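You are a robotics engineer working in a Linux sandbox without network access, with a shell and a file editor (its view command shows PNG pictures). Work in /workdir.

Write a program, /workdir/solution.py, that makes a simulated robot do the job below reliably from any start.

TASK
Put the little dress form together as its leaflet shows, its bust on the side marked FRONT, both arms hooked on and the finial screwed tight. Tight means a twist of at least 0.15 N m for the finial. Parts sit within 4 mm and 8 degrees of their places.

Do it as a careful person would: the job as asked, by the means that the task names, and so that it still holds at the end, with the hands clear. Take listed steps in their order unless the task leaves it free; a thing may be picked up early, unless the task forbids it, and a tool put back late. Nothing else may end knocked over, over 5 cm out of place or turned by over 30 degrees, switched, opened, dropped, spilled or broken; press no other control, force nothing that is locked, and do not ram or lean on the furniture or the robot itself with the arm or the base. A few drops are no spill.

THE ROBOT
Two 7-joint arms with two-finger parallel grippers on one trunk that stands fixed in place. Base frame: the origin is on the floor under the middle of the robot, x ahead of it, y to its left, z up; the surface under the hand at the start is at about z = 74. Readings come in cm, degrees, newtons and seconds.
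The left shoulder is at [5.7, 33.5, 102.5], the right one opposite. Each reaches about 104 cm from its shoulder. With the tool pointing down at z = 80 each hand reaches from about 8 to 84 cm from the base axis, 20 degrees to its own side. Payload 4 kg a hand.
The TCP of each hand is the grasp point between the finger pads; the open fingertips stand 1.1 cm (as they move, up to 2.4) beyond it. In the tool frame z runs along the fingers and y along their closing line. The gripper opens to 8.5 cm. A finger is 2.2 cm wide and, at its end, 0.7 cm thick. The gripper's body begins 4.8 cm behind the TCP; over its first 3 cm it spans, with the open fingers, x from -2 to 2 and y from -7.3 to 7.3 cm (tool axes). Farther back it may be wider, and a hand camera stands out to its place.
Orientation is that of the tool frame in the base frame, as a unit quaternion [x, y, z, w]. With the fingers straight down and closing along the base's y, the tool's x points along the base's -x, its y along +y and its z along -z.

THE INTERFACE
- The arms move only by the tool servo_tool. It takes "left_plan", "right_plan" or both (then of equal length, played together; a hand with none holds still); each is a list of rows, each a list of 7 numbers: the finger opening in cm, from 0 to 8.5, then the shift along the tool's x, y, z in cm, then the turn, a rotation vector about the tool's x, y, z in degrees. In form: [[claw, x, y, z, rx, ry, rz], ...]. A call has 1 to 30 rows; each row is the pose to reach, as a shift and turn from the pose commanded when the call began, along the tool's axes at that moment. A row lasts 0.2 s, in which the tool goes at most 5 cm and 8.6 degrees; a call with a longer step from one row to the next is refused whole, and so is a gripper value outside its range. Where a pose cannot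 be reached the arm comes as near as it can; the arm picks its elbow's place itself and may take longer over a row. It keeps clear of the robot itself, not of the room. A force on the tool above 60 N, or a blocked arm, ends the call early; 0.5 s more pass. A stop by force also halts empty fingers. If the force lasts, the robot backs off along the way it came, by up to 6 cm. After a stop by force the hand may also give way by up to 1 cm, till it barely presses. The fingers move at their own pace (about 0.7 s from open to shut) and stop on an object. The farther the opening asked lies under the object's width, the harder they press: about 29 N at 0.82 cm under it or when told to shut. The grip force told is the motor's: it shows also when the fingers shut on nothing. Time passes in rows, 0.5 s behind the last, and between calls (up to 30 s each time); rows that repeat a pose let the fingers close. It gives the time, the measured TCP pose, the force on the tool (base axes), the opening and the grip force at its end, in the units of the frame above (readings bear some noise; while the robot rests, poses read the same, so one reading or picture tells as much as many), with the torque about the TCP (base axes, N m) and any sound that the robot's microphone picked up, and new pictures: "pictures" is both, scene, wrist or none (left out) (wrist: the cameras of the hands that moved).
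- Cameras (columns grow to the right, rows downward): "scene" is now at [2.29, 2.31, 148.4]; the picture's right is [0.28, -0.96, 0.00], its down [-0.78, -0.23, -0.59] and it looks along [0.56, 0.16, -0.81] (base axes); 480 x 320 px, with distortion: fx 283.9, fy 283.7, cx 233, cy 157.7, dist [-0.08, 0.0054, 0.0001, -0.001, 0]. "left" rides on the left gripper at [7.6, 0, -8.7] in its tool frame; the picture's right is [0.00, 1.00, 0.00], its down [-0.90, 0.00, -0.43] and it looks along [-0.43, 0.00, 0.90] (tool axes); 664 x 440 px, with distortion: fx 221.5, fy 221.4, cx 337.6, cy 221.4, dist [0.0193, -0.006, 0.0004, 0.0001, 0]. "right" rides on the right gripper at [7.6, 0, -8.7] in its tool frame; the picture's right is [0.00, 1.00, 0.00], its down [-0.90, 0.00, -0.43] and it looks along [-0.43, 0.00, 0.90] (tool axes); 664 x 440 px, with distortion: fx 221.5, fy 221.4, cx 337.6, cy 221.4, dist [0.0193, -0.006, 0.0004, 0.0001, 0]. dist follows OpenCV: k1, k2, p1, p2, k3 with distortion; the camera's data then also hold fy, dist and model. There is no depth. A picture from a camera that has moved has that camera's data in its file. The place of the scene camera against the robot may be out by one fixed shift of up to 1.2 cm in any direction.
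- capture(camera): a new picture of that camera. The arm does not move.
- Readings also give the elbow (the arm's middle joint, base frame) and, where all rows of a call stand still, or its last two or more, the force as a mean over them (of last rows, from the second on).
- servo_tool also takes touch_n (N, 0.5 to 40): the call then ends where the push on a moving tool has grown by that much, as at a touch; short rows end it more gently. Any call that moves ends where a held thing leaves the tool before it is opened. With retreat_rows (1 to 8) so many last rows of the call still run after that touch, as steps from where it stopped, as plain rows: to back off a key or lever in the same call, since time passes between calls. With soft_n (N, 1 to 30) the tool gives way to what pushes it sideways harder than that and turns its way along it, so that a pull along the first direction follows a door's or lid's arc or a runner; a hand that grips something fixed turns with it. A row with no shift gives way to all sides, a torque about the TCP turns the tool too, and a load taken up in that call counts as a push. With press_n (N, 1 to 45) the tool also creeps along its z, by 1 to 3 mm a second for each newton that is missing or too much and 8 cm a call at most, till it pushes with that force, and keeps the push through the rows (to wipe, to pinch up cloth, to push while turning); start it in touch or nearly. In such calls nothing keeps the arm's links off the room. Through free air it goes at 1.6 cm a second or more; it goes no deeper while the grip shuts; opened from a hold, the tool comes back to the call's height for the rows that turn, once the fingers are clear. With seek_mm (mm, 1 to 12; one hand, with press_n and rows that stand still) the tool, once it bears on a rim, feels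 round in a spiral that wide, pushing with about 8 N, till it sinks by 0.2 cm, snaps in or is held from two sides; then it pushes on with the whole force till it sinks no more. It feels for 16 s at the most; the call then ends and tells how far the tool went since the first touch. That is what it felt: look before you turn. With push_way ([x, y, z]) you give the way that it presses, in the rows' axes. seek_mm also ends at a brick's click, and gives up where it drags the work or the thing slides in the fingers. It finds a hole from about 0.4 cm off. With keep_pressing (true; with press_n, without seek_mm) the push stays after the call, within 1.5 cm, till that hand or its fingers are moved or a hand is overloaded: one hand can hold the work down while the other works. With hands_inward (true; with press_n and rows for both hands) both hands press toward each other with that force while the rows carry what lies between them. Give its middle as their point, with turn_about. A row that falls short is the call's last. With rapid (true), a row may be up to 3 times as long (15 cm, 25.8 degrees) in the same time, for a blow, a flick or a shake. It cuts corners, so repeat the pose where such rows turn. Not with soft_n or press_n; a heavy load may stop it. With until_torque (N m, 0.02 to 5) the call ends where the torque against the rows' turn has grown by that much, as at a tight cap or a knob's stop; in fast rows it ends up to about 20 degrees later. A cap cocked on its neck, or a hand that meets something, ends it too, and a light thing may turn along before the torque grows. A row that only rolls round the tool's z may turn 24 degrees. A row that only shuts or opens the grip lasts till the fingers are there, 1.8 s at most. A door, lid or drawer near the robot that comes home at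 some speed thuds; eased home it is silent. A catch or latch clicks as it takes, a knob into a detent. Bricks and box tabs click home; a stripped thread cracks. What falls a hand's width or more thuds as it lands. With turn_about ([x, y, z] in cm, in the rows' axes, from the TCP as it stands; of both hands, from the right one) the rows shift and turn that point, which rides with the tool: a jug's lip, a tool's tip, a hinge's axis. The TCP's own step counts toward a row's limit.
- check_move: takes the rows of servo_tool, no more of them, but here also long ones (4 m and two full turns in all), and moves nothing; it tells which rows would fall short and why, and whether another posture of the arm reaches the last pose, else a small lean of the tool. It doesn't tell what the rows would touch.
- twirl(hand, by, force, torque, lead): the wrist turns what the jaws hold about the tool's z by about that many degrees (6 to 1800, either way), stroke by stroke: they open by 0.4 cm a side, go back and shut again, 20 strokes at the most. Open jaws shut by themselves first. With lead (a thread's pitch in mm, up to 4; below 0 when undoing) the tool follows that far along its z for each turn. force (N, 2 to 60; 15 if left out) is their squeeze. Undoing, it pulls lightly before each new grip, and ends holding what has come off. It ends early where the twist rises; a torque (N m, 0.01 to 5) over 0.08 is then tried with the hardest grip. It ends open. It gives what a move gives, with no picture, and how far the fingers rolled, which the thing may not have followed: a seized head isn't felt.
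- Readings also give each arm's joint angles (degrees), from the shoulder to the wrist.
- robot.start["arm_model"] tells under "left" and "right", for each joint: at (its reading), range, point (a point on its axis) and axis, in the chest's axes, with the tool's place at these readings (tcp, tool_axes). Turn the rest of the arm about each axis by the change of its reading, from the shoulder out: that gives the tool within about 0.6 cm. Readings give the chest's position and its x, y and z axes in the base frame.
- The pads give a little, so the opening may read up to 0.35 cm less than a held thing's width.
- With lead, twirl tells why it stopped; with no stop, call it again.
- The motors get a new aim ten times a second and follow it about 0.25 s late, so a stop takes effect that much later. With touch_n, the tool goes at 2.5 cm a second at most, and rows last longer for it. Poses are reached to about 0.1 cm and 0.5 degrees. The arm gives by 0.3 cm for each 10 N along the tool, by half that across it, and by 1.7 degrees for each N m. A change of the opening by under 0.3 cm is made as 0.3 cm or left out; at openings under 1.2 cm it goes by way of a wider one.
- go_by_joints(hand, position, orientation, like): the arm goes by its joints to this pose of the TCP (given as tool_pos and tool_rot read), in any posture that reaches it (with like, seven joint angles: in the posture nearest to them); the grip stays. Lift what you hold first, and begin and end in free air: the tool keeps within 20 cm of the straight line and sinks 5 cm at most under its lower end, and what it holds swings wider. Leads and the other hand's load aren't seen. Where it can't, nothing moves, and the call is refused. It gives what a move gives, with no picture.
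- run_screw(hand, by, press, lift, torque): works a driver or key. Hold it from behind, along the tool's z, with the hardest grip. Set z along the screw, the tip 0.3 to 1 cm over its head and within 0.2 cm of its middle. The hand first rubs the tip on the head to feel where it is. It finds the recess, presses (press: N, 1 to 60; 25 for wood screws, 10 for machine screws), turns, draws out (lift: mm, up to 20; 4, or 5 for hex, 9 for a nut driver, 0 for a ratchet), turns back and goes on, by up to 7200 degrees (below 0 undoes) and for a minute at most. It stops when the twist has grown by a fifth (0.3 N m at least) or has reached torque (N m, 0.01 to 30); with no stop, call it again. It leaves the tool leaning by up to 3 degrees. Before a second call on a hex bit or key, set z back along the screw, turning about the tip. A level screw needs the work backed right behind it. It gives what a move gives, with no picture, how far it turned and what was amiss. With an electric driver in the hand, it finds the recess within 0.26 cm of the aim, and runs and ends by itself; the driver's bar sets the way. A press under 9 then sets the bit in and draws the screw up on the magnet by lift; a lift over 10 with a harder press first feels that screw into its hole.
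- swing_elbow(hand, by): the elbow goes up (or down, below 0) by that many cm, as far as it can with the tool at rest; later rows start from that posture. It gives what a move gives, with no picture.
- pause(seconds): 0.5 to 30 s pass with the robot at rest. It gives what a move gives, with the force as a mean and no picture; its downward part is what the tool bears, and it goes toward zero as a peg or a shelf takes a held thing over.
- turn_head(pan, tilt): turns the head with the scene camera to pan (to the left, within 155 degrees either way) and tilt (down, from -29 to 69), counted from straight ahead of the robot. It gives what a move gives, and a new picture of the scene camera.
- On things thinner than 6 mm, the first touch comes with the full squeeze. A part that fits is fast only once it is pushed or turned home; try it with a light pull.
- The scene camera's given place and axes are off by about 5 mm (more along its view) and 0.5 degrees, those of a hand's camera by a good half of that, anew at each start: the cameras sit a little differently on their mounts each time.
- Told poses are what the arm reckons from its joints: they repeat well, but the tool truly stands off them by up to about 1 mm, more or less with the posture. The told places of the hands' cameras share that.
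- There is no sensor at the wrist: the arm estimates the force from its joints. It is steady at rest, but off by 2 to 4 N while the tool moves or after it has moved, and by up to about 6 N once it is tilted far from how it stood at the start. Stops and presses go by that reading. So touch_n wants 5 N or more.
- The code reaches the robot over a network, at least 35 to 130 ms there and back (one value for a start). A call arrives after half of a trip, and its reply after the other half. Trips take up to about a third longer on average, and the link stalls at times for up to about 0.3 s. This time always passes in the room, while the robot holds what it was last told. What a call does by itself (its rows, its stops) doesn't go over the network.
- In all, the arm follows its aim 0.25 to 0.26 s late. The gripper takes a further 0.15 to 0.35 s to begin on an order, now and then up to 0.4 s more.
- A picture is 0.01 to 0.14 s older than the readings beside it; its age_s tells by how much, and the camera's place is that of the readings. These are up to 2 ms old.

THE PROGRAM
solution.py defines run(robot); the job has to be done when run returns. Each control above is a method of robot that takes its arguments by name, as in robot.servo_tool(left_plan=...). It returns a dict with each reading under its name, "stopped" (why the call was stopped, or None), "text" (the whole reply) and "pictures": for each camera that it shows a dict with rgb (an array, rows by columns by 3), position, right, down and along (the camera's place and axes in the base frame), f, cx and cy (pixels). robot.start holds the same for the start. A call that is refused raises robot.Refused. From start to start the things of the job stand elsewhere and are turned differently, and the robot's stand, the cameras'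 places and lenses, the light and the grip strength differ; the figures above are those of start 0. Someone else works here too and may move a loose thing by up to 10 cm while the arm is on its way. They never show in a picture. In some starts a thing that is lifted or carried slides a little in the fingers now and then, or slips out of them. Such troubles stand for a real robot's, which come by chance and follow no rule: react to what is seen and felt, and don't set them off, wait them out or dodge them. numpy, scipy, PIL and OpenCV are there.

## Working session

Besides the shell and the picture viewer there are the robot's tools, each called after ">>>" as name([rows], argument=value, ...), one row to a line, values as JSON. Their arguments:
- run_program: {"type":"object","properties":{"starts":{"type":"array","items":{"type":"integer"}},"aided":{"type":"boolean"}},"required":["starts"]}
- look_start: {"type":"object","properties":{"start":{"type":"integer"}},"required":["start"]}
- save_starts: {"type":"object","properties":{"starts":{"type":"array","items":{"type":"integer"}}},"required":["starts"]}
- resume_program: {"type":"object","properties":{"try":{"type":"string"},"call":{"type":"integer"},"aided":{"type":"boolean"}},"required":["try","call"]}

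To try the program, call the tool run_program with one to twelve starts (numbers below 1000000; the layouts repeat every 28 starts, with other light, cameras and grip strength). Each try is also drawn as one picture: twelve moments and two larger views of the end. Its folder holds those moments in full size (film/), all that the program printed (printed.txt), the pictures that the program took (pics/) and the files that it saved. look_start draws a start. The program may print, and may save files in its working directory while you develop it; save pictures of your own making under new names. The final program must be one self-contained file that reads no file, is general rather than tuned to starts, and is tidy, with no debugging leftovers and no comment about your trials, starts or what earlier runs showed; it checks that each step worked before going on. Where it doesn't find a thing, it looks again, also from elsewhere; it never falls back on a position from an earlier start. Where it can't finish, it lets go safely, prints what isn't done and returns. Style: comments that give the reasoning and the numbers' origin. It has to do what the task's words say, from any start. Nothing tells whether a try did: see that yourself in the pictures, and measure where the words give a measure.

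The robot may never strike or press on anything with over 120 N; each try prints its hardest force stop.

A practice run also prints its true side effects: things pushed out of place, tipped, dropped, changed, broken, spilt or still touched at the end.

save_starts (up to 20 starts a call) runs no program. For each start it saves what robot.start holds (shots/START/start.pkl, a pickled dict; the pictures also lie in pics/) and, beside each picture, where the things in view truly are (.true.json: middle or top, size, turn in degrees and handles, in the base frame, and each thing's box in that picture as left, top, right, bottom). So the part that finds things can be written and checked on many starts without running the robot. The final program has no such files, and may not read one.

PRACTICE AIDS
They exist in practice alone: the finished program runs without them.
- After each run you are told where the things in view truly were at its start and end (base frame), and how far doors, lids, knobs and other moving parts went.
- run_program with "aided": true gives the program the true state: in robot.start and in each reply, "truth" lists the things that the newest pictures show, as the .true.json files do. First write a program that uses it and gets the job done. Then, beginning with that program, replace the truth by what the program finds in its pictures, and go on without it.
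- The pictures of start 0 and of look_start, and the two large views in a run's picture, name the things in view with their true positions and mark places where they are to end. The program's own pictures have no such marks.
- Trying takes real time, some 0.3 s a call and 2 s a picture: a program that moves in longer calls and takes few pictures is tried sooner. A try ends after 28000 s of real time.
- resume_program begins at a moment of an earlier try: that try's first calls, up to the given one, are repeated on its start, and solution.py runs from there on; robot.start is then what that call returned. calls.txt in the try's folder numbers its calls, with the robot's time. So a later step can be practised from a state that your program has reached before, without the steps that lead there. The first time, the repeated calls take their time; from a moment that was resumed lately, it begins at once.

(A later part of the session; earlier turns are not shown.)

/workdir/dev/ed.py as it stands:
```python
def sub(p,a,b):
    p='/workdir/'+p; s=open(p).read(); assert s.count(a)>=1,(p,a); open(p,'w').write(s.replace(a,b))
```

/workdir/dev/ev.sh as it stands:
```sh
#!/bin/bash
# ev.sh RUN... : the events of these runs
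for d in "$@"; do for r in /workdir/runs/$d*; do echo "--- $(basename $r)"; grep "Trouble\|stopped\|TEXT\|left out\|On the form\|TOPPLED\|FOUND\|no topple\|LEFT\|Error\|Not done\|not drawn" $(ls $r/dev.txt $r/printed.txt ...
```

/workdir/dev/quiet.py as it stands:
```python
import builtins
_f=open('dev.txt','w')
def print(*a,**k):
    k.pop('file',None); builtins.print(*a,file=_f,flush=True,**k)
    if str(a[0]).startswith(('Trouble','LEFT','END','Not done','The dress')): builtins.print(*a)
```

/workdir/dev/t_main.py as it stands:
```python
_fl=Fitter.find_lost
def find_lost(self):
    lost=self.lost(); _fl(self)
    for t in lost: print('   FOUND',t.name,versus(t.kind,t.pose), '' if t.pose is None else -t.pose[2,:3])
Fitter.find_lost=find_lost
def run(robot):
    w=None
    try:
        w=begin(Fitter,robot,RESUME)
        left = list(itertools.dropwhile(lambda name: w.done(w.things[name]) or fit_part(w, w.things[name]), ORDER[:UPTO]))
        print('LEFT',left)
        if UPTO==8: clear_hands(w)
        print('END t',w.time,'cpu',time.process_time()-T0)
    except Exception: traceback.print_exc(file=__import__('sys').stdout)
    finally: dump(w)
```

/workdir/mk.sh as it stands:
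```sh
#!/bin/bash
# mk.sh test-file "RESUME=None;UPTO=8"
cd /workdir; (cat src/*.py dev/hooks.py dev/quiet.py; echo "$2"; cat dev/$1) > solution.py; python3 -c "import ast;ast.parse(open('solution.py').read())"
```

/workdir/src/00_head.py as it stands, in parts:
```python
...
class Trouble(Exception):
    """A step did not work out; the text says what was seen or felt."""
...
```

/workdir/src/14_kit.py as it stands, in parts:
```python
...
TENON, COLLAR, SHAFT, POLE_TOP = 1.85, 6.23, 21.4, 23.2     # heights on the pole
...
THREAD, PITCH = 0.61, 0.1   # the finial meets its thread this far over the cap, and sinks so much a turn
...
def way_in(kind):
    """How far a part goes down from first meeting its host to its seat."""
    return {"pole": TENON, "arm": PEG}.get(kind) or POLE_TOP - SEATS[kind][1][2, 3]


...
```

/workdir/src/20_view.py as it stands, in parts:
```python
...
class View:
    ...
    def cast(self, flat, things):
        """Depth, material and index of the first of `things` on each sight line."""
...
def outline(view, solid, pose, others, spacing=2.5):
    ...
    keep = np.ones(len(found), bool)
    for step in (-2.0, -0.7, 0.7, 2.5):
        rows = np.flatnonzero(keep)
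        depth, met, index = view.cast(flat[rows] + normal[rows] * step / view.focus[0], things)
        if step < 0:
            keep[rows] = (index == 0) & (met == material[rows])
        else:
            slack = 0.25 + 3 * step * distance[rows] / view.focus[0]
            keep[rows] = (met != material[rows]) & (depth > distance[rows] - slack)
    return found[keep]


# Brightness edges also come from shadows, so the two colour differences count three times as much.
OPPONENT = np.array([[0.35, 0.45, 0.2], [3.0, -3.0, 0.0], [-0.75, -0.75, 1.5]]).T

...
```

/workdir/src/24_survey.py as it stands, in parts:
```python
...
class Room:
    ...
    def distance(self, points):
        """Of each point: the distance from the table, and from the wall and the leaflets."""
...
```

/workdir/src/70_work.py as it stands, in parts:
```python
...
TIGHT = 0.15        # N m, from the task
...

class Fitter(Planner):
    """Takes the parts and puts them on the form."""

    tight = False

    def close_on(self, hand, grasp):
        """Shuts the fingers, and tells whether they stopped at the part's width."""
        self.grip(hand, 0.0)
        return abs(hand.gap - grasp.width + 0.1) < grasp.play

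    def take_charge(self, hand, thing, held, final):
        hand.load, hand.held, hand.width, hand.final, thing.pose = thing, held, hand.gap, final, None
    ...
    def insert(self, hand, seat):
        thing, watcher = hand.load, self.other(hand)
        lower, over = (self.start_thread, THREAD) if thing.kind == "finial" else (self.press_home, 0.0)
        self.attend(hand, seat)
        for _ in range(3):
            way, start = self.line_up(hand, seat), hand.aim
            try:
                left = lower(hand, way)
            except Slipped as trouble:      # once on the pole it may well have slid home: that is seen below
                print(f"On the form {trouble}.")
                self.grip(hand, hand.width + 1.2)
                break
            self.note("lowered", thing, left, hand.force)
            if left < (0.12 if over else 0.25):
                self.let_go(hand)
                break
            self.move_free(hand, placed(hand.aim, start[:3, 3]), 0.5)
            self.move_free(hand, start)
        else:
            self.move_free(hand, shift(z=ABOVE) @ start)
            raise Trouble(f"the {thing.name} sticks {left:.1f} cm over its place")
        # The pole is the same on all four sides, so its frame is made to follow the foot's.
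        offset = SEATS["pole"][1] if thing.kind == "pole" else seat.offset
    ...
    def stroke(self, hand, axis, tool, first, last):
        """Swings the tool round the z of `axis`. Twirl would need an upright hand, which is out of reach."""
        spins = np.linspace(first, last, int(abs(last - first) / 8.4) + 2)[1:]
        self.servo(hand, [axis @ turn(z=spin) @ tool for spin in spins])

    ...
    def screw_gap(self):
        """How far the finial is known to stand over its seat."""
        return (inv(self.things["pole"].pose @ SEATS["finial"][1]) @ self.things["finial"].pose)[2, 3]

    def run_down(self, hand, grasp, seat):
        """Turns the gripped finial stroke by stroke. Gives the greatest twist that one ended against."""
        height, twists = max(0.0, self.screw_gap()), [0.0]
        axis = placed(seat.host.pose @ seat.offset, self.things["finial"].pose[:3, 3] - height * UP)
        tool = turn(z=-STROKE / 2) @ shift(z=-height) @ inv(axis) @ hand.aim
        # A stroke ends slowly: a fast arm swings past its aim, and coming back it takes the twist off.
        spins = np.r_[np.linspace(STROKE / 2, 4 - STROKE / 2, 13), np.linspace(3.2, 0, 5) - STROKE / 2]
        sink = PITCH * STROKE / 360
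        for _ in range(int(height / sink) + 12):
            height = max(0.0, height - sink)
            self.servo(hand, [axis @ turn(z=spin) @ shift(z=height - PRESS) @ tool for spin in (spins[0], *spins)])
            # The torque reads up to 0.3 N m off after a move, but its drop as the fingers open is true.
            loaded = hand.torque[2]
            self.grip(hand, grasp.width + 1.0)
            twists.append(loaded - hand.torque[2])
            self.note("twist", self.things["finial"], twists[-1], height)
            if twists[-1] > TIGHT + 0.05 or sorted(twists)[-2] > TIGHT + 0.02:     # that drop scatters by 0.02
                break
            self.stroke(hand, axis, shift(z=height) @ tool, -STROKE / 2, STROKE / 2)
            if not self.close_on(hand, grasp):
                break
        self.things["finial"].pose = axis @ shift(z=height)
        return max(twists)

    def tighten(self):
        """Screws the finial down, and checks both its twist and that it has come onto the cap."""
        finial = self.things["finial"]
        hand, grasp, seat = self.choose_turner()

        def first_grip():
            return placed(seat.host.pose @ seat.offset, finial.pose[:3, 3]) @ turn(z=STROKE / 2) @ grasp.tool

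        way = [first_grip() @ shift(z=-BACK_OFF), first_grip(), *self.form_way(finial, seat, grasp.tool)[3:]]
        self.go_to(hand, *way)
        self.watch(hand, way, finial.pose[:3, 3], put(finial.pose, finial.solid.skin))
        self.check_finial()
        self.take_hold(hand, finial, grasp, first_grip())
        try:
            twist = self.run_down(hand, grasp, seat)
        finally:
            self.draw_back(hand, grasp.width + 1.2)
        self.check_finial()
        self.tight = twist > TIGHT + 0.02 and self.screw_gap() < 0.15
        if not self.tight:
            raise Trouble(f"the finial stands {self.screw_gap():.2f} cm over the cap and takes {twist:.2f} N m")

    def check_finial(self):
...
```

```bash
cd /workdir && cat dev/ed.py && python3 - <<'P'
import sys; sys.path.insert(0,'dev')
from ed import sub
sub('src/20_view.py','''            keep[rows] = (met != material[rows]) & (depth > distance[rows] - slack)
    return found[keep]
''','''            keep[rows] = (met != material[rows]) & (depth > distance[rows] - slack)
    # The far edge of a face that is seen as a mere sliver is easily mistaken for its near one.
    rows = np.flatnonzero(keep)
    keep[rows] = view.cast(flat[rows] - normal[rows] * 8 / view.focus[0], things[:1])[0] > distance[rows] - 3.2
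    return found[keep]
''')
sub('src/70_work.py','''        lower, over = (self.start_thread, THREAD) if thing.kind == "finial" else (self.press_home, 0.0)
''','''        lower, over = (self.start_thread, THREAD) if thing.kind == "finial" else (self.press_home, 0.0)
        # A section that binds on the square shaft would lift the pole if drawn back. Let go, it slides home.
        near_enough = 0.12 if over else max(0.25, way_in(thing.kind) - (POLE_TOP - SHAFT) - 0.5)
''')
sub('src/70_work.py','''            if left < (0.12 if over else 0.25):
''','''            if left < near_enough:
''')
sub('src/70_work.py','''        """Turns the gripped finial stroke by stroke. Gives the greatest twist that one ended against."""
''','''        """Turns the gripped finial stroke by stroke. Gives the twists that the strokes ended against."""
''')
sub('src/70_work.py','''            if twists[-1] > TIGHT + 0.05 or sorted(twists)[-2] > TIGHT + 0.02:     # that drop scatters by 0.02
''','''            if proves_tight(twists):
''')
sub('src/70_work.py','''        return max(twists)
''','''        return twists
''')
sub('src/70_work.py','''            twist = self.run_down(hand, grasp, seat)
''','''            twists = self.run_down(hand, grasp, seat)
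''')
sub('src/70_work.py','''        self.tight = twist > TIGHT + 0.02 and self.screw_gap() < 0.15
        if not self.tight:
            raise Trouble(f"the finial stands {self.screw_gap():.2f} cm over the cap and takes {twist:.2f} N m")
''','''        self.tight = proves_tight(twists) and self.screw_gap() < 0.15
        if not self.tight:
            raise Trouble(f"the finial stands {self.screw_gap():.2f} cm over the cap and took {max(twists):.2f} N m")
''')
sub('src/70_work.py','''

class Fitter(Planner):
''','''

def proves_tight(twists):
    """A measured twist scatters by 0.02 N m, so one that is only just over the mark needs a second."""
    return max(twists) > TIGHT + 0.05 or sum(twist > TIGHT + 0.02 for twist in twists) > 1


class Fitter(Planner):
''')
P
(timeout 560 python3 dev/pitch.py "025*,026*,028*,029*" hip,waist > /tmp/p1.txt 2>&1 &  timeout 560 python3 dev/pitch.py "028*,029*" bust,cap,finial > /tmp/p2.txt 2>&1; wait); cat /tmp/p1.txt /tmp/p2.txt | cut -c1-200
```

```text
def sub(p,a,b):
    p='/workdir/'+p; s=open(p).read(); assert s.count(a)>=1,(p,a); open(p,'w').write(s.replace(a,b))
025_start6 189 waist pitch [0.11 2.88 3.24] err [ 0.03 -0.07 -0.03] est tilt 0.8 true 0 nominal 4.1
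025_start8 77 hip pitch [-0.8   1.53] err [-0.05 -0.02  0.04] est tilt 2.5 true 2 nominal 1.0
026_start14 396 hip pitch [-0.37 -2.94 -2.54] err [0.04 0.04 0.05] est tilt 0.3 true 0 nominal 2.9
026_start21 121 hip pitch [-0.63 -0.99 -1.25] err [-0.11  0.    0.04] est tilt 0.2 true 0 nominal 1.3
028_start39 101 hip pitch [-0.74 -1.21 -1.48] err [-0.02 -0.02  0.  ] est tilt 0.5 true 0 nominal 1.3
028_start50 137 waist pitch [-0.24  1.82  2.04] err [-0.   -0.01  0.07] est tilt 0.7 true 0 nominal 2.4
029_start29 81 hip pitch [-1.45 -0.67 -1.65] err [ 0.03  0.01 -0.08] est tilt 0.6 true 1 nominal 1.5
029_start32 175 waist pitch [0.3  2.49 2.88] err [-0.08  0.02  0.02] est tilt 0.3 true 0 nominal 2.6
029_start54 259 waist pitch [0.06 1.06 0.64] err [-0.11  0.12  1.99] est tilt 1.5 true 1 nominal 0.9
029_start54 474 waist pitch [0.19 3.42 4.25] err [-0.03  0.07  2.01] est tilt 0.1 true 1 nominal 4.4
029_start54 611 waist pitch [-0.03  0.38  0.49] err [-0.04  0.05  2.  ] est tilt 1.2 true 0 nominal 0.5
029_start55 83 hip pitch [-3.15  1.54] err [ 0.03 -0.01  0.16] est tilt 4.7 true 5 nominal 3.2
029_start55 127 waist pitch [0.13 3.09 4.54] err [-0.07  0.    0.07] est tilt 1.6 true 2 nominal 3.0
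84 rms [0.71 1.04 0.04 0.05 0.38] mean [-0.12  0.33 -0.01  0.03  0.1 ] median abs [0.28 0.36 0.03 0.04 0.04]
028_start39 175 bust pitch [-0.45 -0.58  1.81] err [-0.07  0.06  0.08] est tilt 2.5 true 4 nominal 0.7
028_start39 374 finial pitch [0.92 1.22 1.39] err [-0.08 -0.03  0.09] est tilt 0.3 true 2 nominal 1.5
028_start40 375 finial pitch [0.9  1.4  1.36] err [-0.01  0.02  0.15] est tilt 0.5 true 1 nominal 1.2
028_start41 414 finial pitch [0.92 1.18 1.78] err [-0.07  0.05  0.12] est tilt 0.5 true 1 nominal 1.3
028_start43 333 cap pitch [0.53 1.15 1.37] err [0.02 0.1  0.02] est tilt 0.5 true 1 nominal 0.9
028_start43 367 finial pitch [0.4  0.9  1.35] err [-0.13  0.08  0.08] est tilt 0.2 true 1 nominal 1.5
028_start45 347 cap pitch [0.75 1.46 1.89] err [-0.09  0.05 -0.01] est tilt 0.1 true 2 nominal 1.9
028_start45 383 finial pitch [-0.23  0.78  1.56] err [-0.11 -0.07  0.09] est tilt 0.7 true 1 nominal 0.9
028_start48 407 finial pitch [1.02 1.55 1.64] err [-0.04  0.06  0.05] est tilt 0.1 true 1 nominal 1.6
028_start50 357 finial pitch [0.6  1.   1.24] err [-0.05  0.03  0.04] est tilt 0.5 true 1 nominal 0.7
028_start51 425 cap pitch [0.84 1.45 1.23] err [0.06 0.03 0.09] est tilt 0.3 true 2 nominal 1.4
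028_start52 464 finial pitch [0.64 1.76 2.34] err [-0.12 -0.01  0.11] est tilt 0.4 true 2 nominal 1.9
029_start30 387 finial pitch [0.59 1.61 1.78] err [-0.07 -0.09  0.05] est tilt 0.5 true 2 nominal 1.3
029_start32 352 cap pitch [0.65 1.06 1.37] err [-0.05  0.1   0.06] est tilt 0.1 true 1 nominal 1.2
029_start43 388 cap pitch [0.63 1.19 1.31] err [0.01 0.07 0.02] est tilt 0.4 true 1 nominal 1.0
029_start46 475 finial pitch [0.73 2.03 2.92] err [-0.03  0.06  0.08] est tilt 1.1 true 1 nominal 1.9
029_start49 295 cap pitch [1.06 1.53 1.35] err [-0.07  0.1   0.1 ] est tilt 0.2 true 1 nominal 1.4
029_start49 333 finial pitch [0.75 1.02 1.22] err [-0.03  0.07  0.14] est tilt 0.6 true 1 nominal 0.8
029_start53 298 cap pitch [0.8  1.09 1.29] err [0.01 0.08 0.04] est tilt 0.1 true 1 nominal 1.2
029_start53 395 finial pitch [0.62 0.82 1.37] err [-0.   -0.01  0.05] est tilt 0.4 true 1 nominal 1.0
029_start55 377 finial pitch [0.67 0.83 1.27] err [-0.04  0.07  0.05] est tilt 0.4 true 1 nominal 0.8
68 rms [0.53 1.03 0.06 0.06 0.06] mean [ 0.2   0.49 -0.04  0.03  0.04] median abs [0.45 0.76 0.04 0.04 0.05]
```

```bash
cd /workdir && ./mk.sh t_main.py "RESUME=None;UPTO=8"
```

```text
(no output)
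```

>>> run_program(starts=[54,33,34,35,36,37,38,48,82,109,76,100], aided=true)

```text
start 54: the program ran to its end; ended at 1076 s after 473 calls; force stops 0; side effects: none; picture: runs/030_start54/film.png
truly, at the start (base frame, cm): square pole middle [68.2, 2.2, 75.3], turned -136.0 degrees; hip section middle [47.8, 1.6, 76.3], turned -158.0 degrees; waist section middle [73.6, 6.1, 75.3], turned -84.0 degrees; bust section middle [70.7, -45.3, 78.0], turned -42.0 degrees; padded arm middle [46.6, -14.4, 74.7], turned -95.0 degrees; padded arm middle [58.1, -25.0, 74.7], turned -114.0 degrees; neck cap middle [54.0, 14.5, 74.5], turned -163.0 degrees; finial middle [73.4, -33.3, 75.4], turned 159.0 degrees; dress form foot middle [63.5, -10.0, 75.3], turned -90.0 degrees; pole holder middle [69.5, 15.0, 75.1], turned -90.0 degrees; broken gear middle [59.5, -50.5, 74.6], turned -90.0 degrees; dress form leaflet middle [91.9, -16.7, 87.3], turned -89.0 degrees
truly, at the end (base frame, cm): square pole middle [63.5, -10.0, 86.4], turned -3.0 degrees; hip section middle [63.5, -10.0, 83.3], turned 87.0 degrees; waist section middle [63.5, -10.0, 86.9], turned -93.0 degrees; bust section middle [63.3, -10.0, 92.2], turned -93.0 degrees; padded arm middle [63.3, -14.6, 89.5], turned -93.0 degrees; padded arm middle [63.8, -5.4, 89.5], turned 87.0 degrees; neck cap middle [63.6, -10.0, 96.7], turned -152.0 degrees; finial middle [63.5, -10.0, 98.6], turned 159.0 degrees; broken gear middle [59.5, -50.5, 74.6], turned -90.0 degrees
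LEFT []
END t 1076.0 cpu 133.956724767

start 33: the program ran to its end; ended at 1117 s after 495 calls; force stops 0; side effects: none; picture: runs/030_start33/film.png
truly, at the start (base frame, cm): square pole middle [67.7, 37.6, 75.3], turned 140.0 degrees; hip section middle [58.7, 15.6, 76.3], turned -93.0 degrees; waist section middle [82.2, 29.5, 75.3], turned 47.0 degrees; bust section middle [74.8, -19.9, 78.0], turned -125.0 degrees; padded arm middle [47.9, 0.0, 74.7], turned -92.0 degrees; padded arm middle [61.1, -11.2, 74.7], turned -81.0 degrees; neck cap middle [41.3, 19.0, 74.5], turned 46.0 degrees; finial middle [65.4, -19.8, 75.4], turned 174.0 degrees; dress form foot middle [63.5, 0.0, 75.3], turned -90.0 degrees; pole holder middle [69.5, 25.0, 75.1], turned -90.0 degrees
truly, at the end (base frame, cm): square pole middle [63.5, 0.0, 86.4], turned 87.0 degrees; hip section middle [63.5, 0.0, 83.3], turned -93.0 degrees; waist section middle [63.5, 0.0, 86.9], turned -92.0 degrees; bust section middle [63.3, 0.0, 92.2], turned -93.0 degrees; padded arm middle [63.2, -4.6, 89.5], turned -93.0 degrees; padded arm middle [63.8, 4.6, 89.5], turned 87.0 degrees; neck cap middle [63.5, 0.0, 96.7], turned 132.0 degrees; finial middle [63.5, 0.0, 98.6], turned 171.0 degrees; broken gear middle [59.5, -40.5, 74.6], turned -90.0 degrees; crank middle [66.5, -54.2, 81.7], turned -90.0 degrees; pole holder middle [69.5, 25.0, 75.1], turned -90.0 degrees
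LEFT []
END t 1116.9 cpu 129.48595144400002

start 34: the program ran to its end; ended at 1267 s after 573 calls; force stops 0; side effects: none; picture: runs/030_start34/film.png
truly, at the start (base frame, cm): square pole middle [72.7, 25.3, 75.3], turned 53.0 degrees; hip section middle [45.0, 12.6, 76.3], turned 172.0 degrees; waist section middle [46.4, -11.9, 75.3], turned -48.0 degrees; bust section middle [76.0, -9.8, 78.0], turned 25.0 degrees; padded arm middle [49.8, -20.6, 74.7], turned -70.0 degrees; padded arm middle [66.5, -34.0, 74.7], turned -127.0 degrees; neck cap middle [53.4, 3.3, 74.5], turned -53.0 degrees; finial middle [69.6, -25.5, 75.4], turned -153.0 degrees; dress form foot middle [63.5, -10.0, 75.3], turned -90.0 degrees; broken gear middle [59.5, -50.5, 74.6], turned -90.0 degrees; pole holder middle [69.5, 15.0, 75.1], turned -90.0 degrees
truly, at the end (base frame, cm): square pole middle [63.5, -9.9, 86.4], turned 177.0 degrees; hip section middle [63.5, -9.9, 83.3], turned -93.0 degrees; waist section middle [63.6, -9.9, 86.9], turned 87.0 degrees; bust section middle [63.3, -9.9, 92.2], turned -93.0 degrees; padded arm middle [63.8, -5.3, 89.5], turned 87.0 degrees; padded arm middle [63.3, -14.5, 89.5], turned -93.0 degrees; neck cap middle [63.6, -9.9, 96.7], turned -40.0 degrees; finial middle [63.5, -9.9, 98.6], turned 166.0 degrees; broken gear middle [59.5, -50.5, 74.6], turned -90.0 degrees
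Trouble: the bust has slipped out of the right hand.
LEFT []
END t 1267.4 cpu 210.88413018399999

start 35: the program ran to its end; ended at 1108 s after 493 calls; force stops 0; side effects: none; picture: runs/030_start35/film.png
truly, at the start (base frame, cm): square pole middle [36.7, 3.4, 75.3], turned -36.0 degrees; hip section middle [50.2, 21.4, 76.3], turned 155.0 degrees; waist section middle [60.4, 10.2, 75.3], turned -40.0 degrees; bust section middle [73.0, -34.3, 78.0], turned 105.0 degrees; padded arm middle [68.3, -21.9, 74.7], turned -61.0 degrees; padded arm middle [52.1, -31.5, 74.7], turned -95.0 degrees; neck cap middle [63.3, 0.5, 74.5], turned -144.0 degrees; finial middle [63.5, -40.5, 75.4], turned -25.0 degrees; pole holder middle [69.5, 15.0, 75.1], turned -90.0 degrees; dress form foot middle [63.5, -10.0, 75.3], turned -90.0 degrees; broken gear middle [59.5, -50.5, 74.6], turned -90.0 degrees
truly, at the end (base frame, cm): square pole middle [63.5, -10.0, 86.4], turned -3.0 degrees; hip section middle [63.5, -10.0, 83.3], turned -92.0 degrees; waist section middle [63.5, -10.0, 86.9], turned -92.0 degrees; bust section middle [63.3, -10.0, 92.2], turned -92.0 degrees; padded arm middle [63.7, -5.4, 89.5], turned 88.0 degrees; padded arm middle [63.3, -14.6, 89.5], turned -92.0 degrees; neck cap middle [63.5, -9.9, 96.7], turned -85.0 degrees; finial middle [63.5, -10.0, 98.6], turned -63.0 degrees; broken gear middle [59.5, -50.5, 74.6], turned -90.0 degrees
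LEFT []
END t 1108.1 cpu 141.41602234799998

start 36: the program ran to its end; ended at 1262 s after 560 calls; force stops 0; side effects: none; picture: runs/030_start36/film.png
truly, at the start (base frame, cm): square pole middle [77.5, 21.9, 75.3], turned -178.0 degrees; hip section middle [50.5, 14.8, 76.3], turned 159.0 degrees; waist section middle [46.3, -12.6, 75.3], turned 133.0 degrees; bust section middle [75.2, -6.1, 78.0], turned 107.0 degrees; padded arm middle [57.2, -18.1, 74.7], turned -87.0 degrees; padded arm middle [48.4, -23.9, 74.7], turned -98.0 degrees; neck cap middle [64.3, 29.1, 74.5], turned 31.0 degrees; finial middle [65.8, -19.7, 75.4], turned 101.0 degrees; pole holder middle [69.5, 20.0, 75.1], turned -90.0 degrees; dress form foot middle [63.5, -5.0, 75.3], turned -90.0 degrees; broken gear middle [59.5, -45.5, 74.6], turned -90.0 degrees
truly, at the end (base frame, cm): square pole middle [63.5, -5.0, 86.4], turned -3.0 degrees; hip section middle [63.5, -5.0, 83.3], turned -93.0 degrees; waist section middle [63.5, -5.0, 86.9], turned -92.0 degrees; bust section middle [63.3, -5.0, 92.2], turned -93.0 degrees; padded arm middle [63.2, -9.6, 89.5], turned -93.0 degrees; padded arm middle [63.8, -0.4, 89.5], turned 87.0 degrees; neck cap middle [63.4, -5.0, 96.7], turned -17.0 degrees; finial middle [63.5, -5.0, 98.6], turned 68.0 degrees; broken gear middle [59.5, -45.5, 74.6], turned -90.0 degrees
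Trouble: the hip and the cap is no longer where it lay.
LEFT []
END t 1262.1 cpu 195.009690102

start 37: the program ran to its end; ended at 1319 s after 566 calls; force stops 0; side effects: none; picture: runs/030_start37/film.png
truly, at the start (base frame, cm): square pole middle [73.4, 21.4, 75.3], turned -51.0 degrees; hip section middle [74.9, 4.1, 76.3], turned 145.0 degrees; waist section middle [63.7, 3.3, 75.3], turned 30.0 degrees; bust section middle [76.8, -21.8, 78.0], turned 3.0 degrees; padded arm middle [51.3, -11.4, 74.7], turned -121.0 degrees; padded arm middle [49.3, -21.5, 74.7], turned -70.0 degrees; neck cap middle [54.7, 7.9, 74.5], turned -159.0 degrees; finial middle [63.5, -36.4, 75.4], turned 40.0 degrees; dress form foot middle [68.5, -10.0, 75.3], turned -90.0 degrees; pole holder middle [74.5, 15.0, 75.1], turned -90.0 degrees
truly, at the end (base frame, cm): square pole middle [68.5, -10.0, 86.4], turned 87.0 degrees; hip section middle [68.5, -10.0, 83.3], turned 87.0 degrees; waist section middle [68.5, -10.0, 86.9], turned 87.0 degrees; bust section middle [68.3, -10.0, 92.2], turned -94.0 degrees; padded arm middle [68.2, -14.6, 89.5], turned -94.0 degrees; padded arm middle [68.8, -5.4, 89.5], turned 86.0 degrees; neck cap middle [68.6, -10.0, 96.7], turned -139.0 degrees; finial middle [68.5, -10.0, 98.6], turned 21.0 degrees; broken gear middle [64.5, -50.5, 74.6], turned -90.0 degrees
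Trouble: the hip has slipped out of the right hand.
LEFT []
END t 1319.1 cpu 189.755364626

start 38: the program ran to its end; ended at 1368 s after 579 calls; force stops 0; side effects: none; picture: runs/030_start38/film.png
truly, at the start (base frame, cm): square pole middle [61.8, 3.5, 75.3], turned -92.0 degrees; hip section middle [45.3, -13.2, 76.3], turned -135.0 degrees; waist section middle [53.3, 17.8, 75.3], turned -18.0 degrees; bust section middle [51.5, -37.7, 78.0], turned -177.0 degrees; padded arm middle [61.4, -23.9, 74.7], turned -84.0 degrees; padded arm middle [48.4, -22.9, 74.7], turned -79.0 degrees; neck cap middle [64.2, 24.2, 74.5], turned -21.0 degrees; finial middle [71.5, -32.6, 75.4], turned 150.0 degrees; dress form foot middle [63.5, -10.0, 75.3], turned -90.0 degrees; pole holder middle [69.5, 15.0, 75.1], turned -90.0 degrees
truly, at the end (base frame, cm): square pole middle [63.5, -10.0, 86.4], turned -4.0 degrees; hip section middle [63.6, -10.0, 83.3], turned -93.0 degrees; waist section middle [63.6, -10.0, 86.9], turned 86.0 degrees; bust section middle [63.3, -10.0, 92.2], turned -94.0 degrees; padded arm middle [63.3, -14.6, 89.5], turned -94.0 degrees; padded arm middle [63.9, -5.4, 89.5], turned 86.0 degrees; neck cap middle [63.6, -10.0, 96.7], turned -84.0 degrees; finial middle [63.5, -10.0, 98.6], turned 142.0 degrees; broken gear middle [59.5, -50.5, 74.6], turned -90.0 degrees
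Trouble: the hip is no longer where it lay.
Trouble: the left arm finds no way to a place to wait.
LEFT []
END t 1368.1 cpu 197.35295087199998

start 48: the program ran to its end; ended at 1653 s after 728 calls; force stops 0; side effects: none; picture: runs/030_start48/film.png
truly, at the start (base frame, cm): square pole middle [78.1, -1.3, 75.3], turned 25.0 degrees; hip section middle [50.5, -11.5, 76.3], turned 79.0 degrees; waist section middle [63.6, 0.1, 75.3], turned 1.0 degrees; bust section middle [70.5, -21.0, 78.0], turned 8.0 degrees; padded arm middle [49.9, -19.9, 74.7], turned -91.0 degrees; padded arm middle [58.3, -26.6, 74.7], turned -75.0 degrees; neck cap middle [53.0, 9.3, 74.5], turned 88.0 degrees; finial middle [63.6, -37.8, 75.4], turned -170.0 degrees; broken gear middle [59.5, -50.5, 74.6], turned -90.0 degrees; dress form foot middle [63.5, -10.0, 75.3], turned -90.0 degrees; crank middle [66.5, -64.1, 81.7], turned -90.0 degrees; pole holder middle [69.5, 15.0, 75.1], turned -90.0 degrees; drive gear middle [66.5, -65.5, 78.3], turned -90.0 degrees; bridge plate middle [66.5, -69.1, 77.6], turned -90.0 degrees
truly, at the end (base frame, cm): square pole middle [63.5, -10.0, 86.4], turned -3.0 degrees; hip section middle [63.5, -10.0, 83.3], turned 87.0 degrees; waist section middle [63.5, -10.0, 86.9], turned -93.0 degrees; bust section middle [63.3, -10.0, 92.2], turned -93.0 degrees; padded arm middle [63.3, -14.6, 89.5], turned -93.0 degrees; padded arm middle [63.7, -5.3, 89.5], turned 87.0 degrees; neck cap middle [63.5, -10.0, 96.7], turned 115.0 degrees; finial middle [63.5, -10.0, 98.6], turned 131.0 degrees; broken gear middle [59.5, -50.5, 74.6], turned -90.0 degrees
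Trouble: the waist has slipped out of the left hand.
Trouble: the finial has slipped out of the right hand.
Trouble: the finial has slipped out of the right hand.
LEFT []
END t 1653.2 cpu 232.913179911

start 82: the program ran to its end; ended at 1218 s after 561 calls; force stops 0; side effects: none; picture: runs/030_start82/film.png
truly, at the start (base frame, cm): square pole middle [68.2, 2.2, 75.3], turned -136.0 degrees; hip section middle [47.8, 1.5, 76.3], turned -158.0 degrees; waist section middle [73.6, 6.1, 75.3], turned -84.0 degrees; bust section middle [70.7, -45.3, 78.0], turned -42.0 degrees; padded arm middle [46.6, -14.4, 74.7], turned -95.0 degrees; padded arm middle [58.1, -25.0, 74.7], turned -114.0 degrees; neck cap middle [54.0, 14.5, 74.5], turned -163.0 degrees; finial middle [73.4, -33.3, 75.4], turned 159.0 degrees; pole holder middle [69.5, 15.0, 75.1], turned -90.0 degrees; dress form foot middle [63.5, -10.0, 75.3], turned -90.0 degrees
truly, at the end (base frame, cm): square pole middle [63.5, -10.0, 86.4], turned -3.0 degrees; hip section middle [63.5, -10.0, 83.3], turned 87.0 degrees; waist section middle [63.5, -10.0, 86.9], turned -93.0 degrees; bust section middle [63.3, -10.0, 92.2], turned -93.0 degrees; padded arm middle [63.3, -14.7, 89.5], turned -93.0 degrees; padded arm middle [63.8, -5.4, 89.5], turned 87.0 degrees; neck cap middle [63.6, -10.0, 96.7], turned 116.0 degrees; finial middle [63.5, -10.0, 98.6], turned 156.0 degrees; broken gear middle [59.5, -50.5, 74.6], turned -90.0 degrees
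Trouble: the fingers shut to 0.0 cm at the cap.
Trouble: the cap has slipped out of the right hand.
LEFT []
END t 1217.5 cpu 144.603676179

start 109: the program ran to its end; ended at 1038 s after 468 calls; force stops 0; side effects: none; picture: runs/030_start109/film.png
truly, at the start (base frame, cm): square pole middle [60.7, 12.6, 75.3], turned -156.0 degrees; hip section middle [47.4, -5.1, 76.3], turned 37.0 degrees; waist section middle [76.9, -0.3, 75.3], turned -105.0 degrees; bust section middle [70.3, -17.9, 78.0], turned 9.0 degrees; padded arm middle [58.6, -18.1, 74.7], turned -70.0 degrees; padded arm middle [53.7, -27.2, 74.7], turned -117.0 degrees; neck cap middle [73.2, 11.6, 74.5], turned -103.0 degrees; finial middle [67.6, -31.1, 75.4], turned 145.0 degrees; pole holder middle [69.5, 20.0, 75.1], turned -90.0 degrees; dress form foot middle [63.5, -5.0, 75.3], turned -90.0 degrees
truly, at the end (base frame, cm): square pole middle [63.5, -5.0, 86.4], turned -2.0 degrees; hip section middle [63.6, -5.0, 83.3], turned -92.0 degrees; waist section middle [63.5, -5.0, 86.9], turned -93.0 degrees; bust section middle [63.3, -5.0, 92.2], turned -93.0 degrees; padded arm middle [63.8, -0.3, 89.5], turned 87.0 degrees; padded arm middle [63.4, -9.6, 89.5], turned -93.0 degrees; neck cap middle [63.6, -5.0, 96.7], turned -77.0 degrees; finial middle [63.5, -5.0, 98.6], turned 132.0 degrees; broken gear middle [59.5, -45.5, 74.6], turned -90.0 degrees
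LEFT []
END t 1037.7 cpu 134.453306329

start 76: the program ran to its end; ended at 1176 s after 531 calls; force stops 0; side effects: none; picture: runs/030_start76/film.png
truly, at the start (base frame, cm): square pole middle [78.1, -1.3, 75.3], turned 25.0 degrees; hip section middle [50.5, -11.5, 76.3], turned 79.0 degrees; waist section middle [63.6, 0.1, 75.3], turned 1.0 degrees; bust section middle [70.5, -21.0, 78.0], turned 8.0 degrees; padded arm middle [49.9, -19.9, 74.7], turned -91.0 degrees; padded arm middle [58.3, -26.6, 74.7], turned -75.0 degrees; neck cap middle [53.0, 9.3, 74.5], turned 88.0 degrees; finial middle [63.6, -37.8, 75.4], turned -170.0 degrees; dress form foot middle [63.5, -10.0, 75.3], turned -90.0 degrees; broken gear middle [59.5, -50.5, 74.6], turned -90.0 degrees; pole holder middle [69.5, 15.0, 75.1], turned -90.0 degrees; dress form leaflet middle [93.1, -8.1, 87.3], turned -90.0 degrees
truly, at the end (base frame, cm): square pole middle [63.5, -10.0, 86.4], turned -4.0 degrees; hip section middle [63.5, -10.0, 83.3], turned 86.0 degrees; waist section middle [63.5, -10.0, 86.9], turned -94.0 degrees; bust section middle [63.3, -10.0, 92.2], turned -94.0 degrees; padded arm middle [63.9, -5.4, 89.5], turned 86.0 degrees; padded arm middle [63.1, -14.6, 89.5], turned -94.0 degrees; neck cap middle [63.5, -10.0, 96.7], turned 97.0 degrees; finial middle [63.5, -10.0, 98.6], turned -177.0 degrees; broken gear middle [59.5, -50.5, 74.6], turned -90.0 degrees
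LEFT []
END t 1175.9 cpu 154.936735759

start 100: the program ran to its end; ended at 1290 s after 556 calls; force stops 0; side effects: none; picture: runs/030_start100/film.png
truly, at the start (base frame, cm): square pole middle [71.1, 9.3, 75.3], turned -77.0 degrees; hip section middle [52.2, 3.7, 76.3], turned 148.0 degrees; waist section middle [64.2, 24.7, 75.3], turned -125.0 degrees; bust section middle [79.4, -18.7, 78.0], turned 66.0 degrees; padded arm middle [52.2, -4.8, 74.7], turned -84.0 degrees; padded arm middle [55.7, -21.7, 74.7], turned -97.0 degrees; neck cap middle [56.6, 13.3, 74.5], turned 175.0 degrees; finial middle [63.0, -30.3, 75.4], turned -161.0 degrees; dress form foot middle [68.5, 0.0, 75.3], turned -90.0 degrees; pole holder middle [74.5, 25.0, 75.1], turned -90.0 degrees; broken gear middle [64.5, -40.5, 74.6], turned -90.0 degrees
truly, at the end (base frame, cm): square pole middle [68.5, 0.0, 86.4], turned -3.0 degrees; hip section middle [68.5, 0.0, 83.3], turned -93.0 degrees; waist section middle [68.5, 0.1, 86.9], turned -93.0 degrees; bust section middle [68.3, 0.1, 92.2], turned -93.0 degrees; padded arm middle [68.3, -4.6, 89.5], turned -93.0 degrees; padded arm middle [68.7, 4.7, 89.5], turned 87.0 degrees; neck cap middle [68.5, 0.1, 96.7], turned 113.0 degrees; finial middle [68.5, 0.0, 98.6], turned -170.0 degrees; broken gear middle [64.5, -40.5, 74.6], turned -90.0 degrees
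Trouble: the hip is no longer where it lay.
LEFT []
END t 1290.0 cpu 199.083541536
```

```bash
cd /workdir && dev/ev.sh 030_start; for d in runs/030_start*; do echo "$(basename $d): $(grep -a 'twist finial' $d/dev.txt | awk '{printf "%d ", $4*100}')"; done; grep -a "lowered" runs/030_start*/dev.txt | sed 's/arm /arm/' | awk '$5>0.15' | cut -c1-150
```

```text
--- 030_start100
Trouble: the hip is no longer where it lay.
   FOUND hip [48.81 10.14 76.33] tilt 0.0 yaw 58.5 | err [ 0.01 -0.06  0.03] true yaw 149.0 tilt 0 [-0.  0. -1.]
LEFT []
--- 030_start109
LEFT []
--- 030_start33
LEFT []
--- 030_start34
  [176] servo_tool stopped: stopped in row 5 (right hand): the held thing left the tool; the commanded pose is now the measured one {'left': array([ 1. , -1.8, -0.7]
Trouble: the bust has slipped out of the right hand.
   FOUND bust [75.41 -9.69 77.98] tilt 0.0 yaw -66.3 | err [ 0.01 -0.09 -0.02] true yaw 24.0 tilt 0 [ 0. -0. -1.]
LEFT []
--- 030_start35
LEFT []
--- 030_start36
Trouble: the hip and the cap is no longer where it lay.
   FOUND hip [42.74  9.38 76.33] tilt 0.0 yaw 68.6 | err [-0.06 -0.02  0.03] true yaw 159.0 tilt 0 [-0.  0. -1.]
   FOUND cap [64.34 29.14 74.5 ] tilt 0.0 yaw 0.0 | err [0.04 0.04 0.  ] true yaw 31.0 tilt 0 [ 0.  0. -1.]
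LEFT []
--- 030_start37
  [99] servo_tool stopped: stopped in row 9 (right hand): the held thing left the tool; the commanded pose is now the measured one {'left': array([ 1.3, -1.3,  0.3])
Trouble: the hip has slipped out of the right hand.
   FOUND hip [57.89 26.44 76.33] tilt 0.0 yaw -1.4 | err [-0.01  0.04  0.03] true yaw 89.0 tilt 0 [ 0. -0. -1.]
LEFT []
--- 030_start38
Trouble: the hip is no longer where it lay.
   FOUND hip [ 49.96 -15.36  76.33] tilt 0.0 yaw 142.2 | err [0.06 0.04 0.03] true yaw -128.0 tilt 0 [ 0.  0. -1.]
Trouble: the left arm finds no way to a place to wait.
LEFT []
--- 030_start48
  [47] TEXT elbow near wall servo_tool 9.4
  [48] TEXT elbow near wall servo_tool 9.4
  [139] go_by_joints stopped: stopped (left hand): the held thing left the tool; the commanded pose is now the measured one {'left': array([ 1.2, -0.1, -1.6]), 'righ
Trouble: the waist has slipped out of the left hand.
   FOUND waist [48.52 -5.26 75.31] tilt 0.0 yaw 47.4 | err [0.02 0.04 0.01] true yaw 137.0 tilt 0 [ 0. -0. -1.]
  [398] go_by_joints stopped: stopped (right hand): the held thing left the tool; the commanded pose is now the measured one {'left': array([ 1.7,  0.1, -2.1]), 'rig
Trouble: the finial has slipped out of the right hand.
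   FOUND finial [ 76.17 -42.54  75.37] tilt 136.3 yaw 144.7 | err [-0.03  0.06  0.07] true yaw -97.0 tilt 137 [0.69 0.   0.72]
  [505] go_by_joints stopped: stopped (right hand): the held thing left the tool; the commanded pose is now the measured one {'left': array([ 0.7, -0.7,  0.1]), 'rig
Trouble: the finial has slipped out of the right hand.
   FOUND finial [ 45.96 -19.21  75.23] tilt 84.6 yaw 79.6 | err [ 0.06 -0.01  0.03] true yaw -11.0 tilt 87 [ 1.    0.   -0.09]
LEFT []
--- 030_start54
LEFT []
--- 030_start76
LEFT []
--- 030_start82
Trouble: the fingers shut to 0.0 cm at the cap.
   FOUND cap [48.1   8.45 74.5 ] tilt 0.0 yaw 0.0 | err [ 0.1  -0.05  0.  ] true yaw -166.0 tilt 0 [ 0. -0. -1.]
  [351] go_by_joints stopped: stopped (right hand): the held thing left the tool; the commanded pose is now the measured one {'left': array([-0.5,  0.1, -1. ]), 'rig
  [351] TEXT heard: thud
Trouble: the cap has slipped out of the right hand.
   FOUND cap [ 33.93 -27.19  74.5 ] tilt 0.0 yaw 0.0 | err [0.03 0.01 0.  ] true yaw 44.0 tilt 0 [ 0.  0. -1.]
LEFT []
030_start100: 3 6 2 2 2 1 2 3 2 2 1 1 2 1 3 1 2 4 2 2 4 18 21 
030_start109: 0 2 -3 5 0 4 4 3 4 -3 1 -3 2 -2 1 6 -2 1 3 1 8 28 
030_start33: 2 1 11 3 2 2 2 3 2 3 2 2 1 3 -2 3 2 2 2 2 3 17 12 8 17 11 5 32 
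030_start34: 8 -4 0 3 -1 6 6 1 0 -3 0 2 -4 5 16 -4 9 4 3 1 2 21 
030_start35: 0 2 10 1 1 2 0 -5 1 2 4 2 2 1 2 2 3 2 4 2 2 33 
030_start36: 3 7 3 4 9 3 3 2 4 -1 1 2 1 4 -6 2 0 7 8 1 6 14 10 20 23 
030_start37: 6 4 1 0 2 2 -1 2 2 -1 3 1 3 5 1 3 4 0 3 4 -2 7 35 
030_start38: -1 0 3 1 2 0 3 1 2 2 2 2 0 1 4 1 2 2 2 2 8 15 7 16 16 11 19 6 16 12 5 20 
030_start48: 1 1 3 2 1 2 1 1 2 2 2 2 3 2 2 2 4 4 4 6 2 11 15 14 22 
030_start54: 2 5 8 2 1 5 2 1 4 2 1 5 1 2 3 3 3 2 2 3 3 14 17 14 28 
030_start76: 2 2 2 1 3 2 2 3 3 3 1 3 2 3 3 2 2 1 2 3 3 12 18 10 17 
030_start82: 1 2 -3 4 5 4 2 -2 1 7 8 7 0 1 -1 4 5 4 -5 4 4 20 16 28 
```

View /workdir/runs/030_start54/film.png

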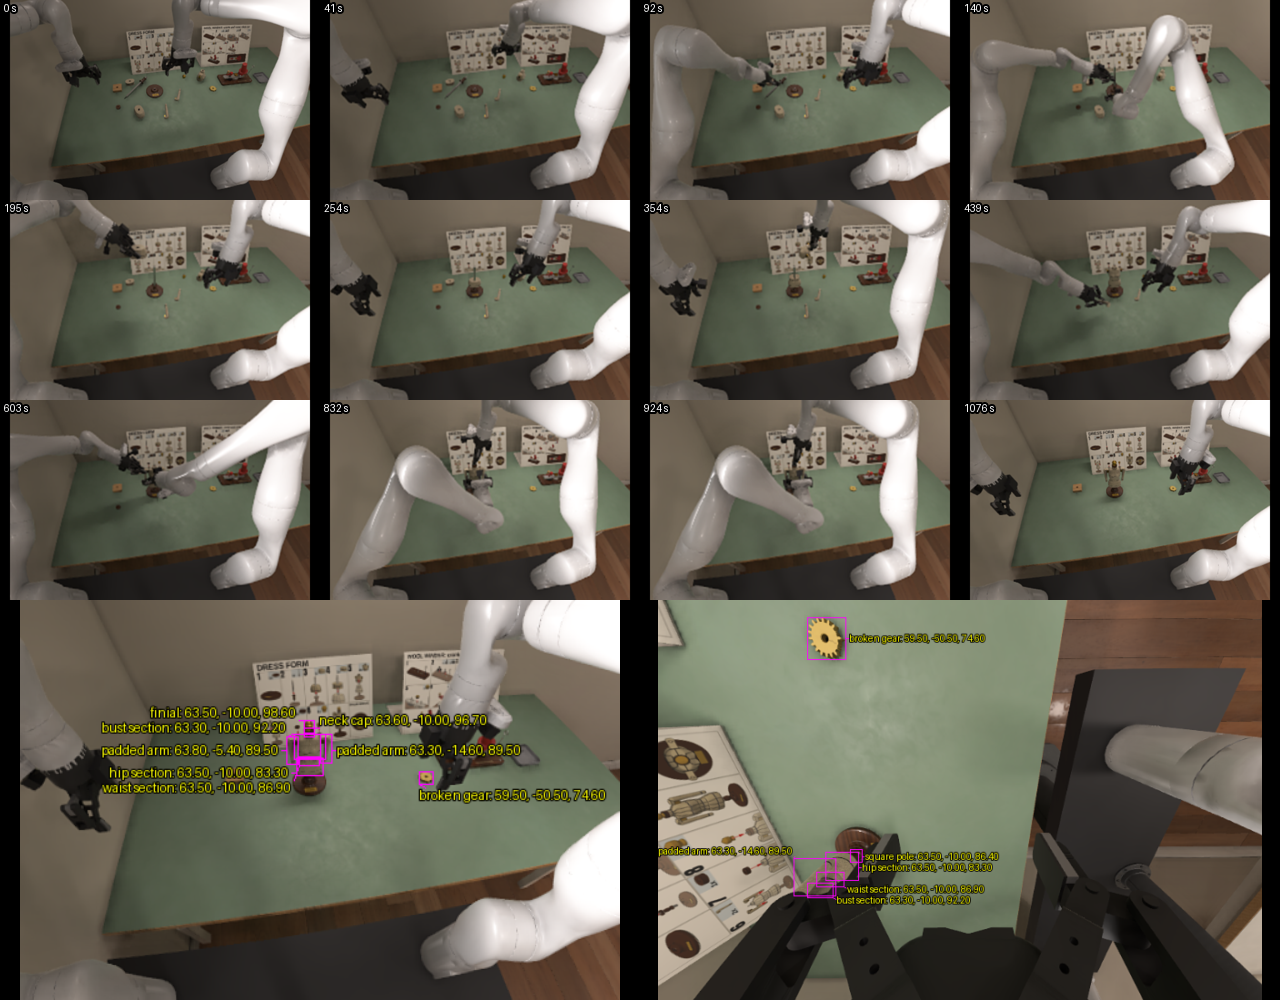

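```bash
cd /workdir && cat dev/hooks.py dev/quiet.py dev/t_main.py | head -150; sed -n 1,5p runs/030_start34/calls.txt; sed -n 500,510p runs/030_start34/calls.txt | cut -c1-400
```

```text
# ---- development hooks (not part of the final program)
import pickle, time, os, traceback
np.set_printoptions(precision=2,suppress=True,linewidth=200)
TRUE={'square pole':'pole','hip section':'hip','waist section':'waist','bust section':'bust','padded arm':'arm','neck cap':'cap','finial':'finial','dress form foot':'foot'}
LOG=dict(views=[],fits=[],states={}); TRUTH={}
def note_truth(r):
    T={}
    for t in r.get('truth') or []:
        if t['name'] in TRUE: T.setdefault(TRUE[t['name']],[]).append(t)
    TRUTH.update(T)
def versus(kind,pose):
    if pose is None: return 'LOST'
    m=put(pose,SHAPES[kind].middle); s=f'{m} tilt {angle(pose[:3,2],UP):.1f} yaw {heading(pose[:3,0]):.1f}'
    if kind in TRUTH:
        t=min(TRUTH[kind],key=lambda t:np.linalg.norm(m-t['centre'])); s+=f" | err {m-t['centre']} true yaw {t['yaw']} tilt {t['tilt']}"
    return s
_call=Rig.call; NCALL=[0]; T0=time.process_time()
def call(self,control,**a):
    r=_call(self,control,**a); NCALL[0]+=1; note_truth(r); self.time=r.get('time_s',getattr(self,'time',0)); self.last=r
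    for h in self.hands.values():
        if h.name+'_wrist_force' in r: h.force=np.array(r[h.name+'_wrist_force'])
    if 'left_elbow' in r and self.room and self.room.left-r['left_elbow'][1]<9.4: print(f'  [{NCALL[0]}] TEXT elbow near wall',control,round(self.room.left-r['left_elbow'][1],1))
    if a.get('until_torque'): print('   grip force',[r[h+'_grasp_force'] for h in HANDS],end='')
    if r.get('stopped'): print(f'  [{NCALL[0]}] {control} stopped:',r['stopped'][:210],{h.name:h.force for h in self.hands.values()})
    for line in r.get('text','').splitlines():
        if any(s in line for s in ('sound','heard','click','thud','crack')): print(f'  [{NCALL[0]}] TEXT',line[:200])
    return r
Rig.call=call
_view_of=Rig.view_of
def view_of(self,hand,picture):
    v=_view_of(self,hand,picture); v.id=len(LOG['views'])
    LOG['views'].append(dict(pic=dict(picture,position=v.told[:3,3].copy()),hand=hand.name,tool=hand.tool,gap=hand.gap,mount=hand.mount.copy(),call=NCALL[0],truth=dict(TRUTH),
        loads=[(h.load.kind,h.tool@h.held) for h in self.hands.values() if h.load],other=(self.other(hand).tool,self.other(hand).gap),known={t.name:t.pose for t in self.things.values()}))
    return v
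Rig.view_of=view_of
QUIET=[False]
def note(self,what,thing,*d):
    if isinstance(d[0],Fit):
        f=d[0]; LOG['fits'].append(dict(what=what,name=thing.name,kind=thing.kind,pose=f.pose,view=len(LOG['views'])-1,support=f.support))
        if what!='recheck' or f.support<0.6 or f.slack[0]>0.2:
            print(f'  [{NCALL[0]}|v{len(LOG["views"])-1}] {what} {thing.name}: sup {f.support:.2f}/{f.seen} ch {f.change}',versus(thing.kind,f.pose))
    else: print(f'  [{NCALL[0]}] {what} {thing.name}:',*[np.round(x,2) if not isinstance(x,str) else x for x in d])
Watch.note=note
def show(x):
    if isinstance(x,(Hand,Thing)): return x.name
    if isinstance(x,Grasp): return f'G(w{x.width} c{x.cost:.1f} {x.final})'
    if isinstance(x,Seat): return f'Seat({x.host.name} {heading(x.offset[:3,0]):.0f})'
    if isinstance(x,np.ndarray) and x.shape==(4,4): return f'<{x[:3,3].round(1)} head {heading(x[:3,2]):.0f} tilt {angle(x[:3,2],-UP):.0f} cam {"up" if x[2,0]>0 else "down"}>'
    return str(x)[:30]
def traced(cls,name):
    f=getattr(cls,name)
    def g(self,*a,**k):
        print(f'[{NCALL[0]} t={getattr(self,"time",0):.0f} cpu={time.process_time()-T0:.0f}] {name}',*[show(x) for x in (a[:2] if name=='go_to' else a)])
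        return f(self,*a,**k)
    setattr(cls,name,g)
for _n in ('tighten','pick','put_down','hand_over','insert','find_lost','park','go_to'): traced(Fitter,_n)
def state_of(w):
    return dict(things={n:(t.pose,t.fitted) for n,t in w.things.items()},room=dict(w.room.__dict__),call=NCALL[0],
        hands={n:dict(mount=h.mount.copy(),aim=h.aim,opening=h.opening,load=h.load and h.load.name,held=h.held,width=h.width,final=h.final,joints=h.joints,tool=h.tool,gap=h.gap) for n,h in w.hands.items()})
def restore(cls,robot,start,S):
    real=getattr(robot,'start',None)
    class Fake: pass
    f=Fake(); f.start=start; w=cls(f); w.robot=robot; w.start0=start
    for n,(p,fit) in S['things'].items(): w.things[n].pose=None if p is None else clean(p); w.things[n].fitted=fit
    w.room=Room.__new__(Room); w.room.__dict__.update(S['room'])
    for n,d in S['hands'].items():
        h=w.hands[n]; h.__dict__.update(d); h.load=d['load'] and w.things[d['load']]
    NCALL[0]=S['call']; return w
_advance=Fitter.advance
def advance(self,thing):
    LOG['states'][NCALL[0]]=state_of(self); print(f'== state {NCALL[0]}: {thing.name}')
    return _advance(self,thing)
Fitter.advance=advance
def dump(w=None):
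    if w is not None and w.room: LOG['states'][NCALL[0]]=state_of(w); print('== end state',NCALL[0])
    for v in LOG['views']:
        if not isinstance(v['pic']['rgb'],bytes): v['pic']['rgb']=cv2.imencode('.png',v['pic']['rgb'])[1].tobytes()
    pickle.dump(LOG,open('log.pkl','wb'))
def begin(cls,robot,resume=None):
    if resume:
        L=pickle.load(open(f'/workdir/runs/{resume[0]}/log.pkl','rb')); LOG['start']=L['start']
        return restore(cls,robot,L['start'],L['states'][resume[1]])
    LOG['start']=dict(robot.start); note_truth(robot.start); w=cls(robot); w.survey()
    for th in w.things.values(): print(th.name,versus(th.kind,th.pose))
    print({h.name:h.mount for h in w.hands.values()},'back',w.room.back[::25].round(),'left',w.room.left,len(w.room.clutter))
    return w
import builtins
_f=open('dev.txt','w')
def print(*a,**k):
    k.pop('file',None); builtins.print(*a,file=_f,flush=True,**k)
    if str(a[0]).startswith(('Trouble','LEFT','END','Not done','The dress')): builtins.print(*a)
_fl=Fitter.find_lost
def find_lost(self):
    lost=self.lost(); _fl(self)
    for t in lost: print('   FOUND',t.name,versus(t.kind,t.pose), '' if t.pose is None else -t.pose[2,:3])
Fitter.find_lost=find_lost
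def run(robot):
    w=None
    try:
        w=begin(Fitter,robot,RESUME)
        left = list(itertools.dropwhile(lambda name: w.done(w.things[name]) or fit_part(w, w.things[name]), ORDER[:UPTO]))
        print('LEFT',left)
        if UPTO==8: clear_hands(w)
        print('END t',w.time,'cpu',time.process_time()-T0)
    except Exception: traceback.print_exc(file=__import__('sys').stdout)
    finally: dump(w)
1 3.9 s servo_tool
2 8.7 s go_by_joints
3 9.9 s servo_tool
4 9.9 s capture
5 15.1 s go_by_joints
500 1069.3 s servo_tool
501 1074.0 s servo_tool
502 1075.8 s servo_tool
503 1079.2 s servo_tool
504 1080.6 s servo_tool
505 1085.4 s servo_tool
506 1087.2 s servo_tool
507 1090.6 s servo_tool
508 1092.1 s servo_tool
509 1096.9 s servo_tool
510 1098.7 s servo_tool
```

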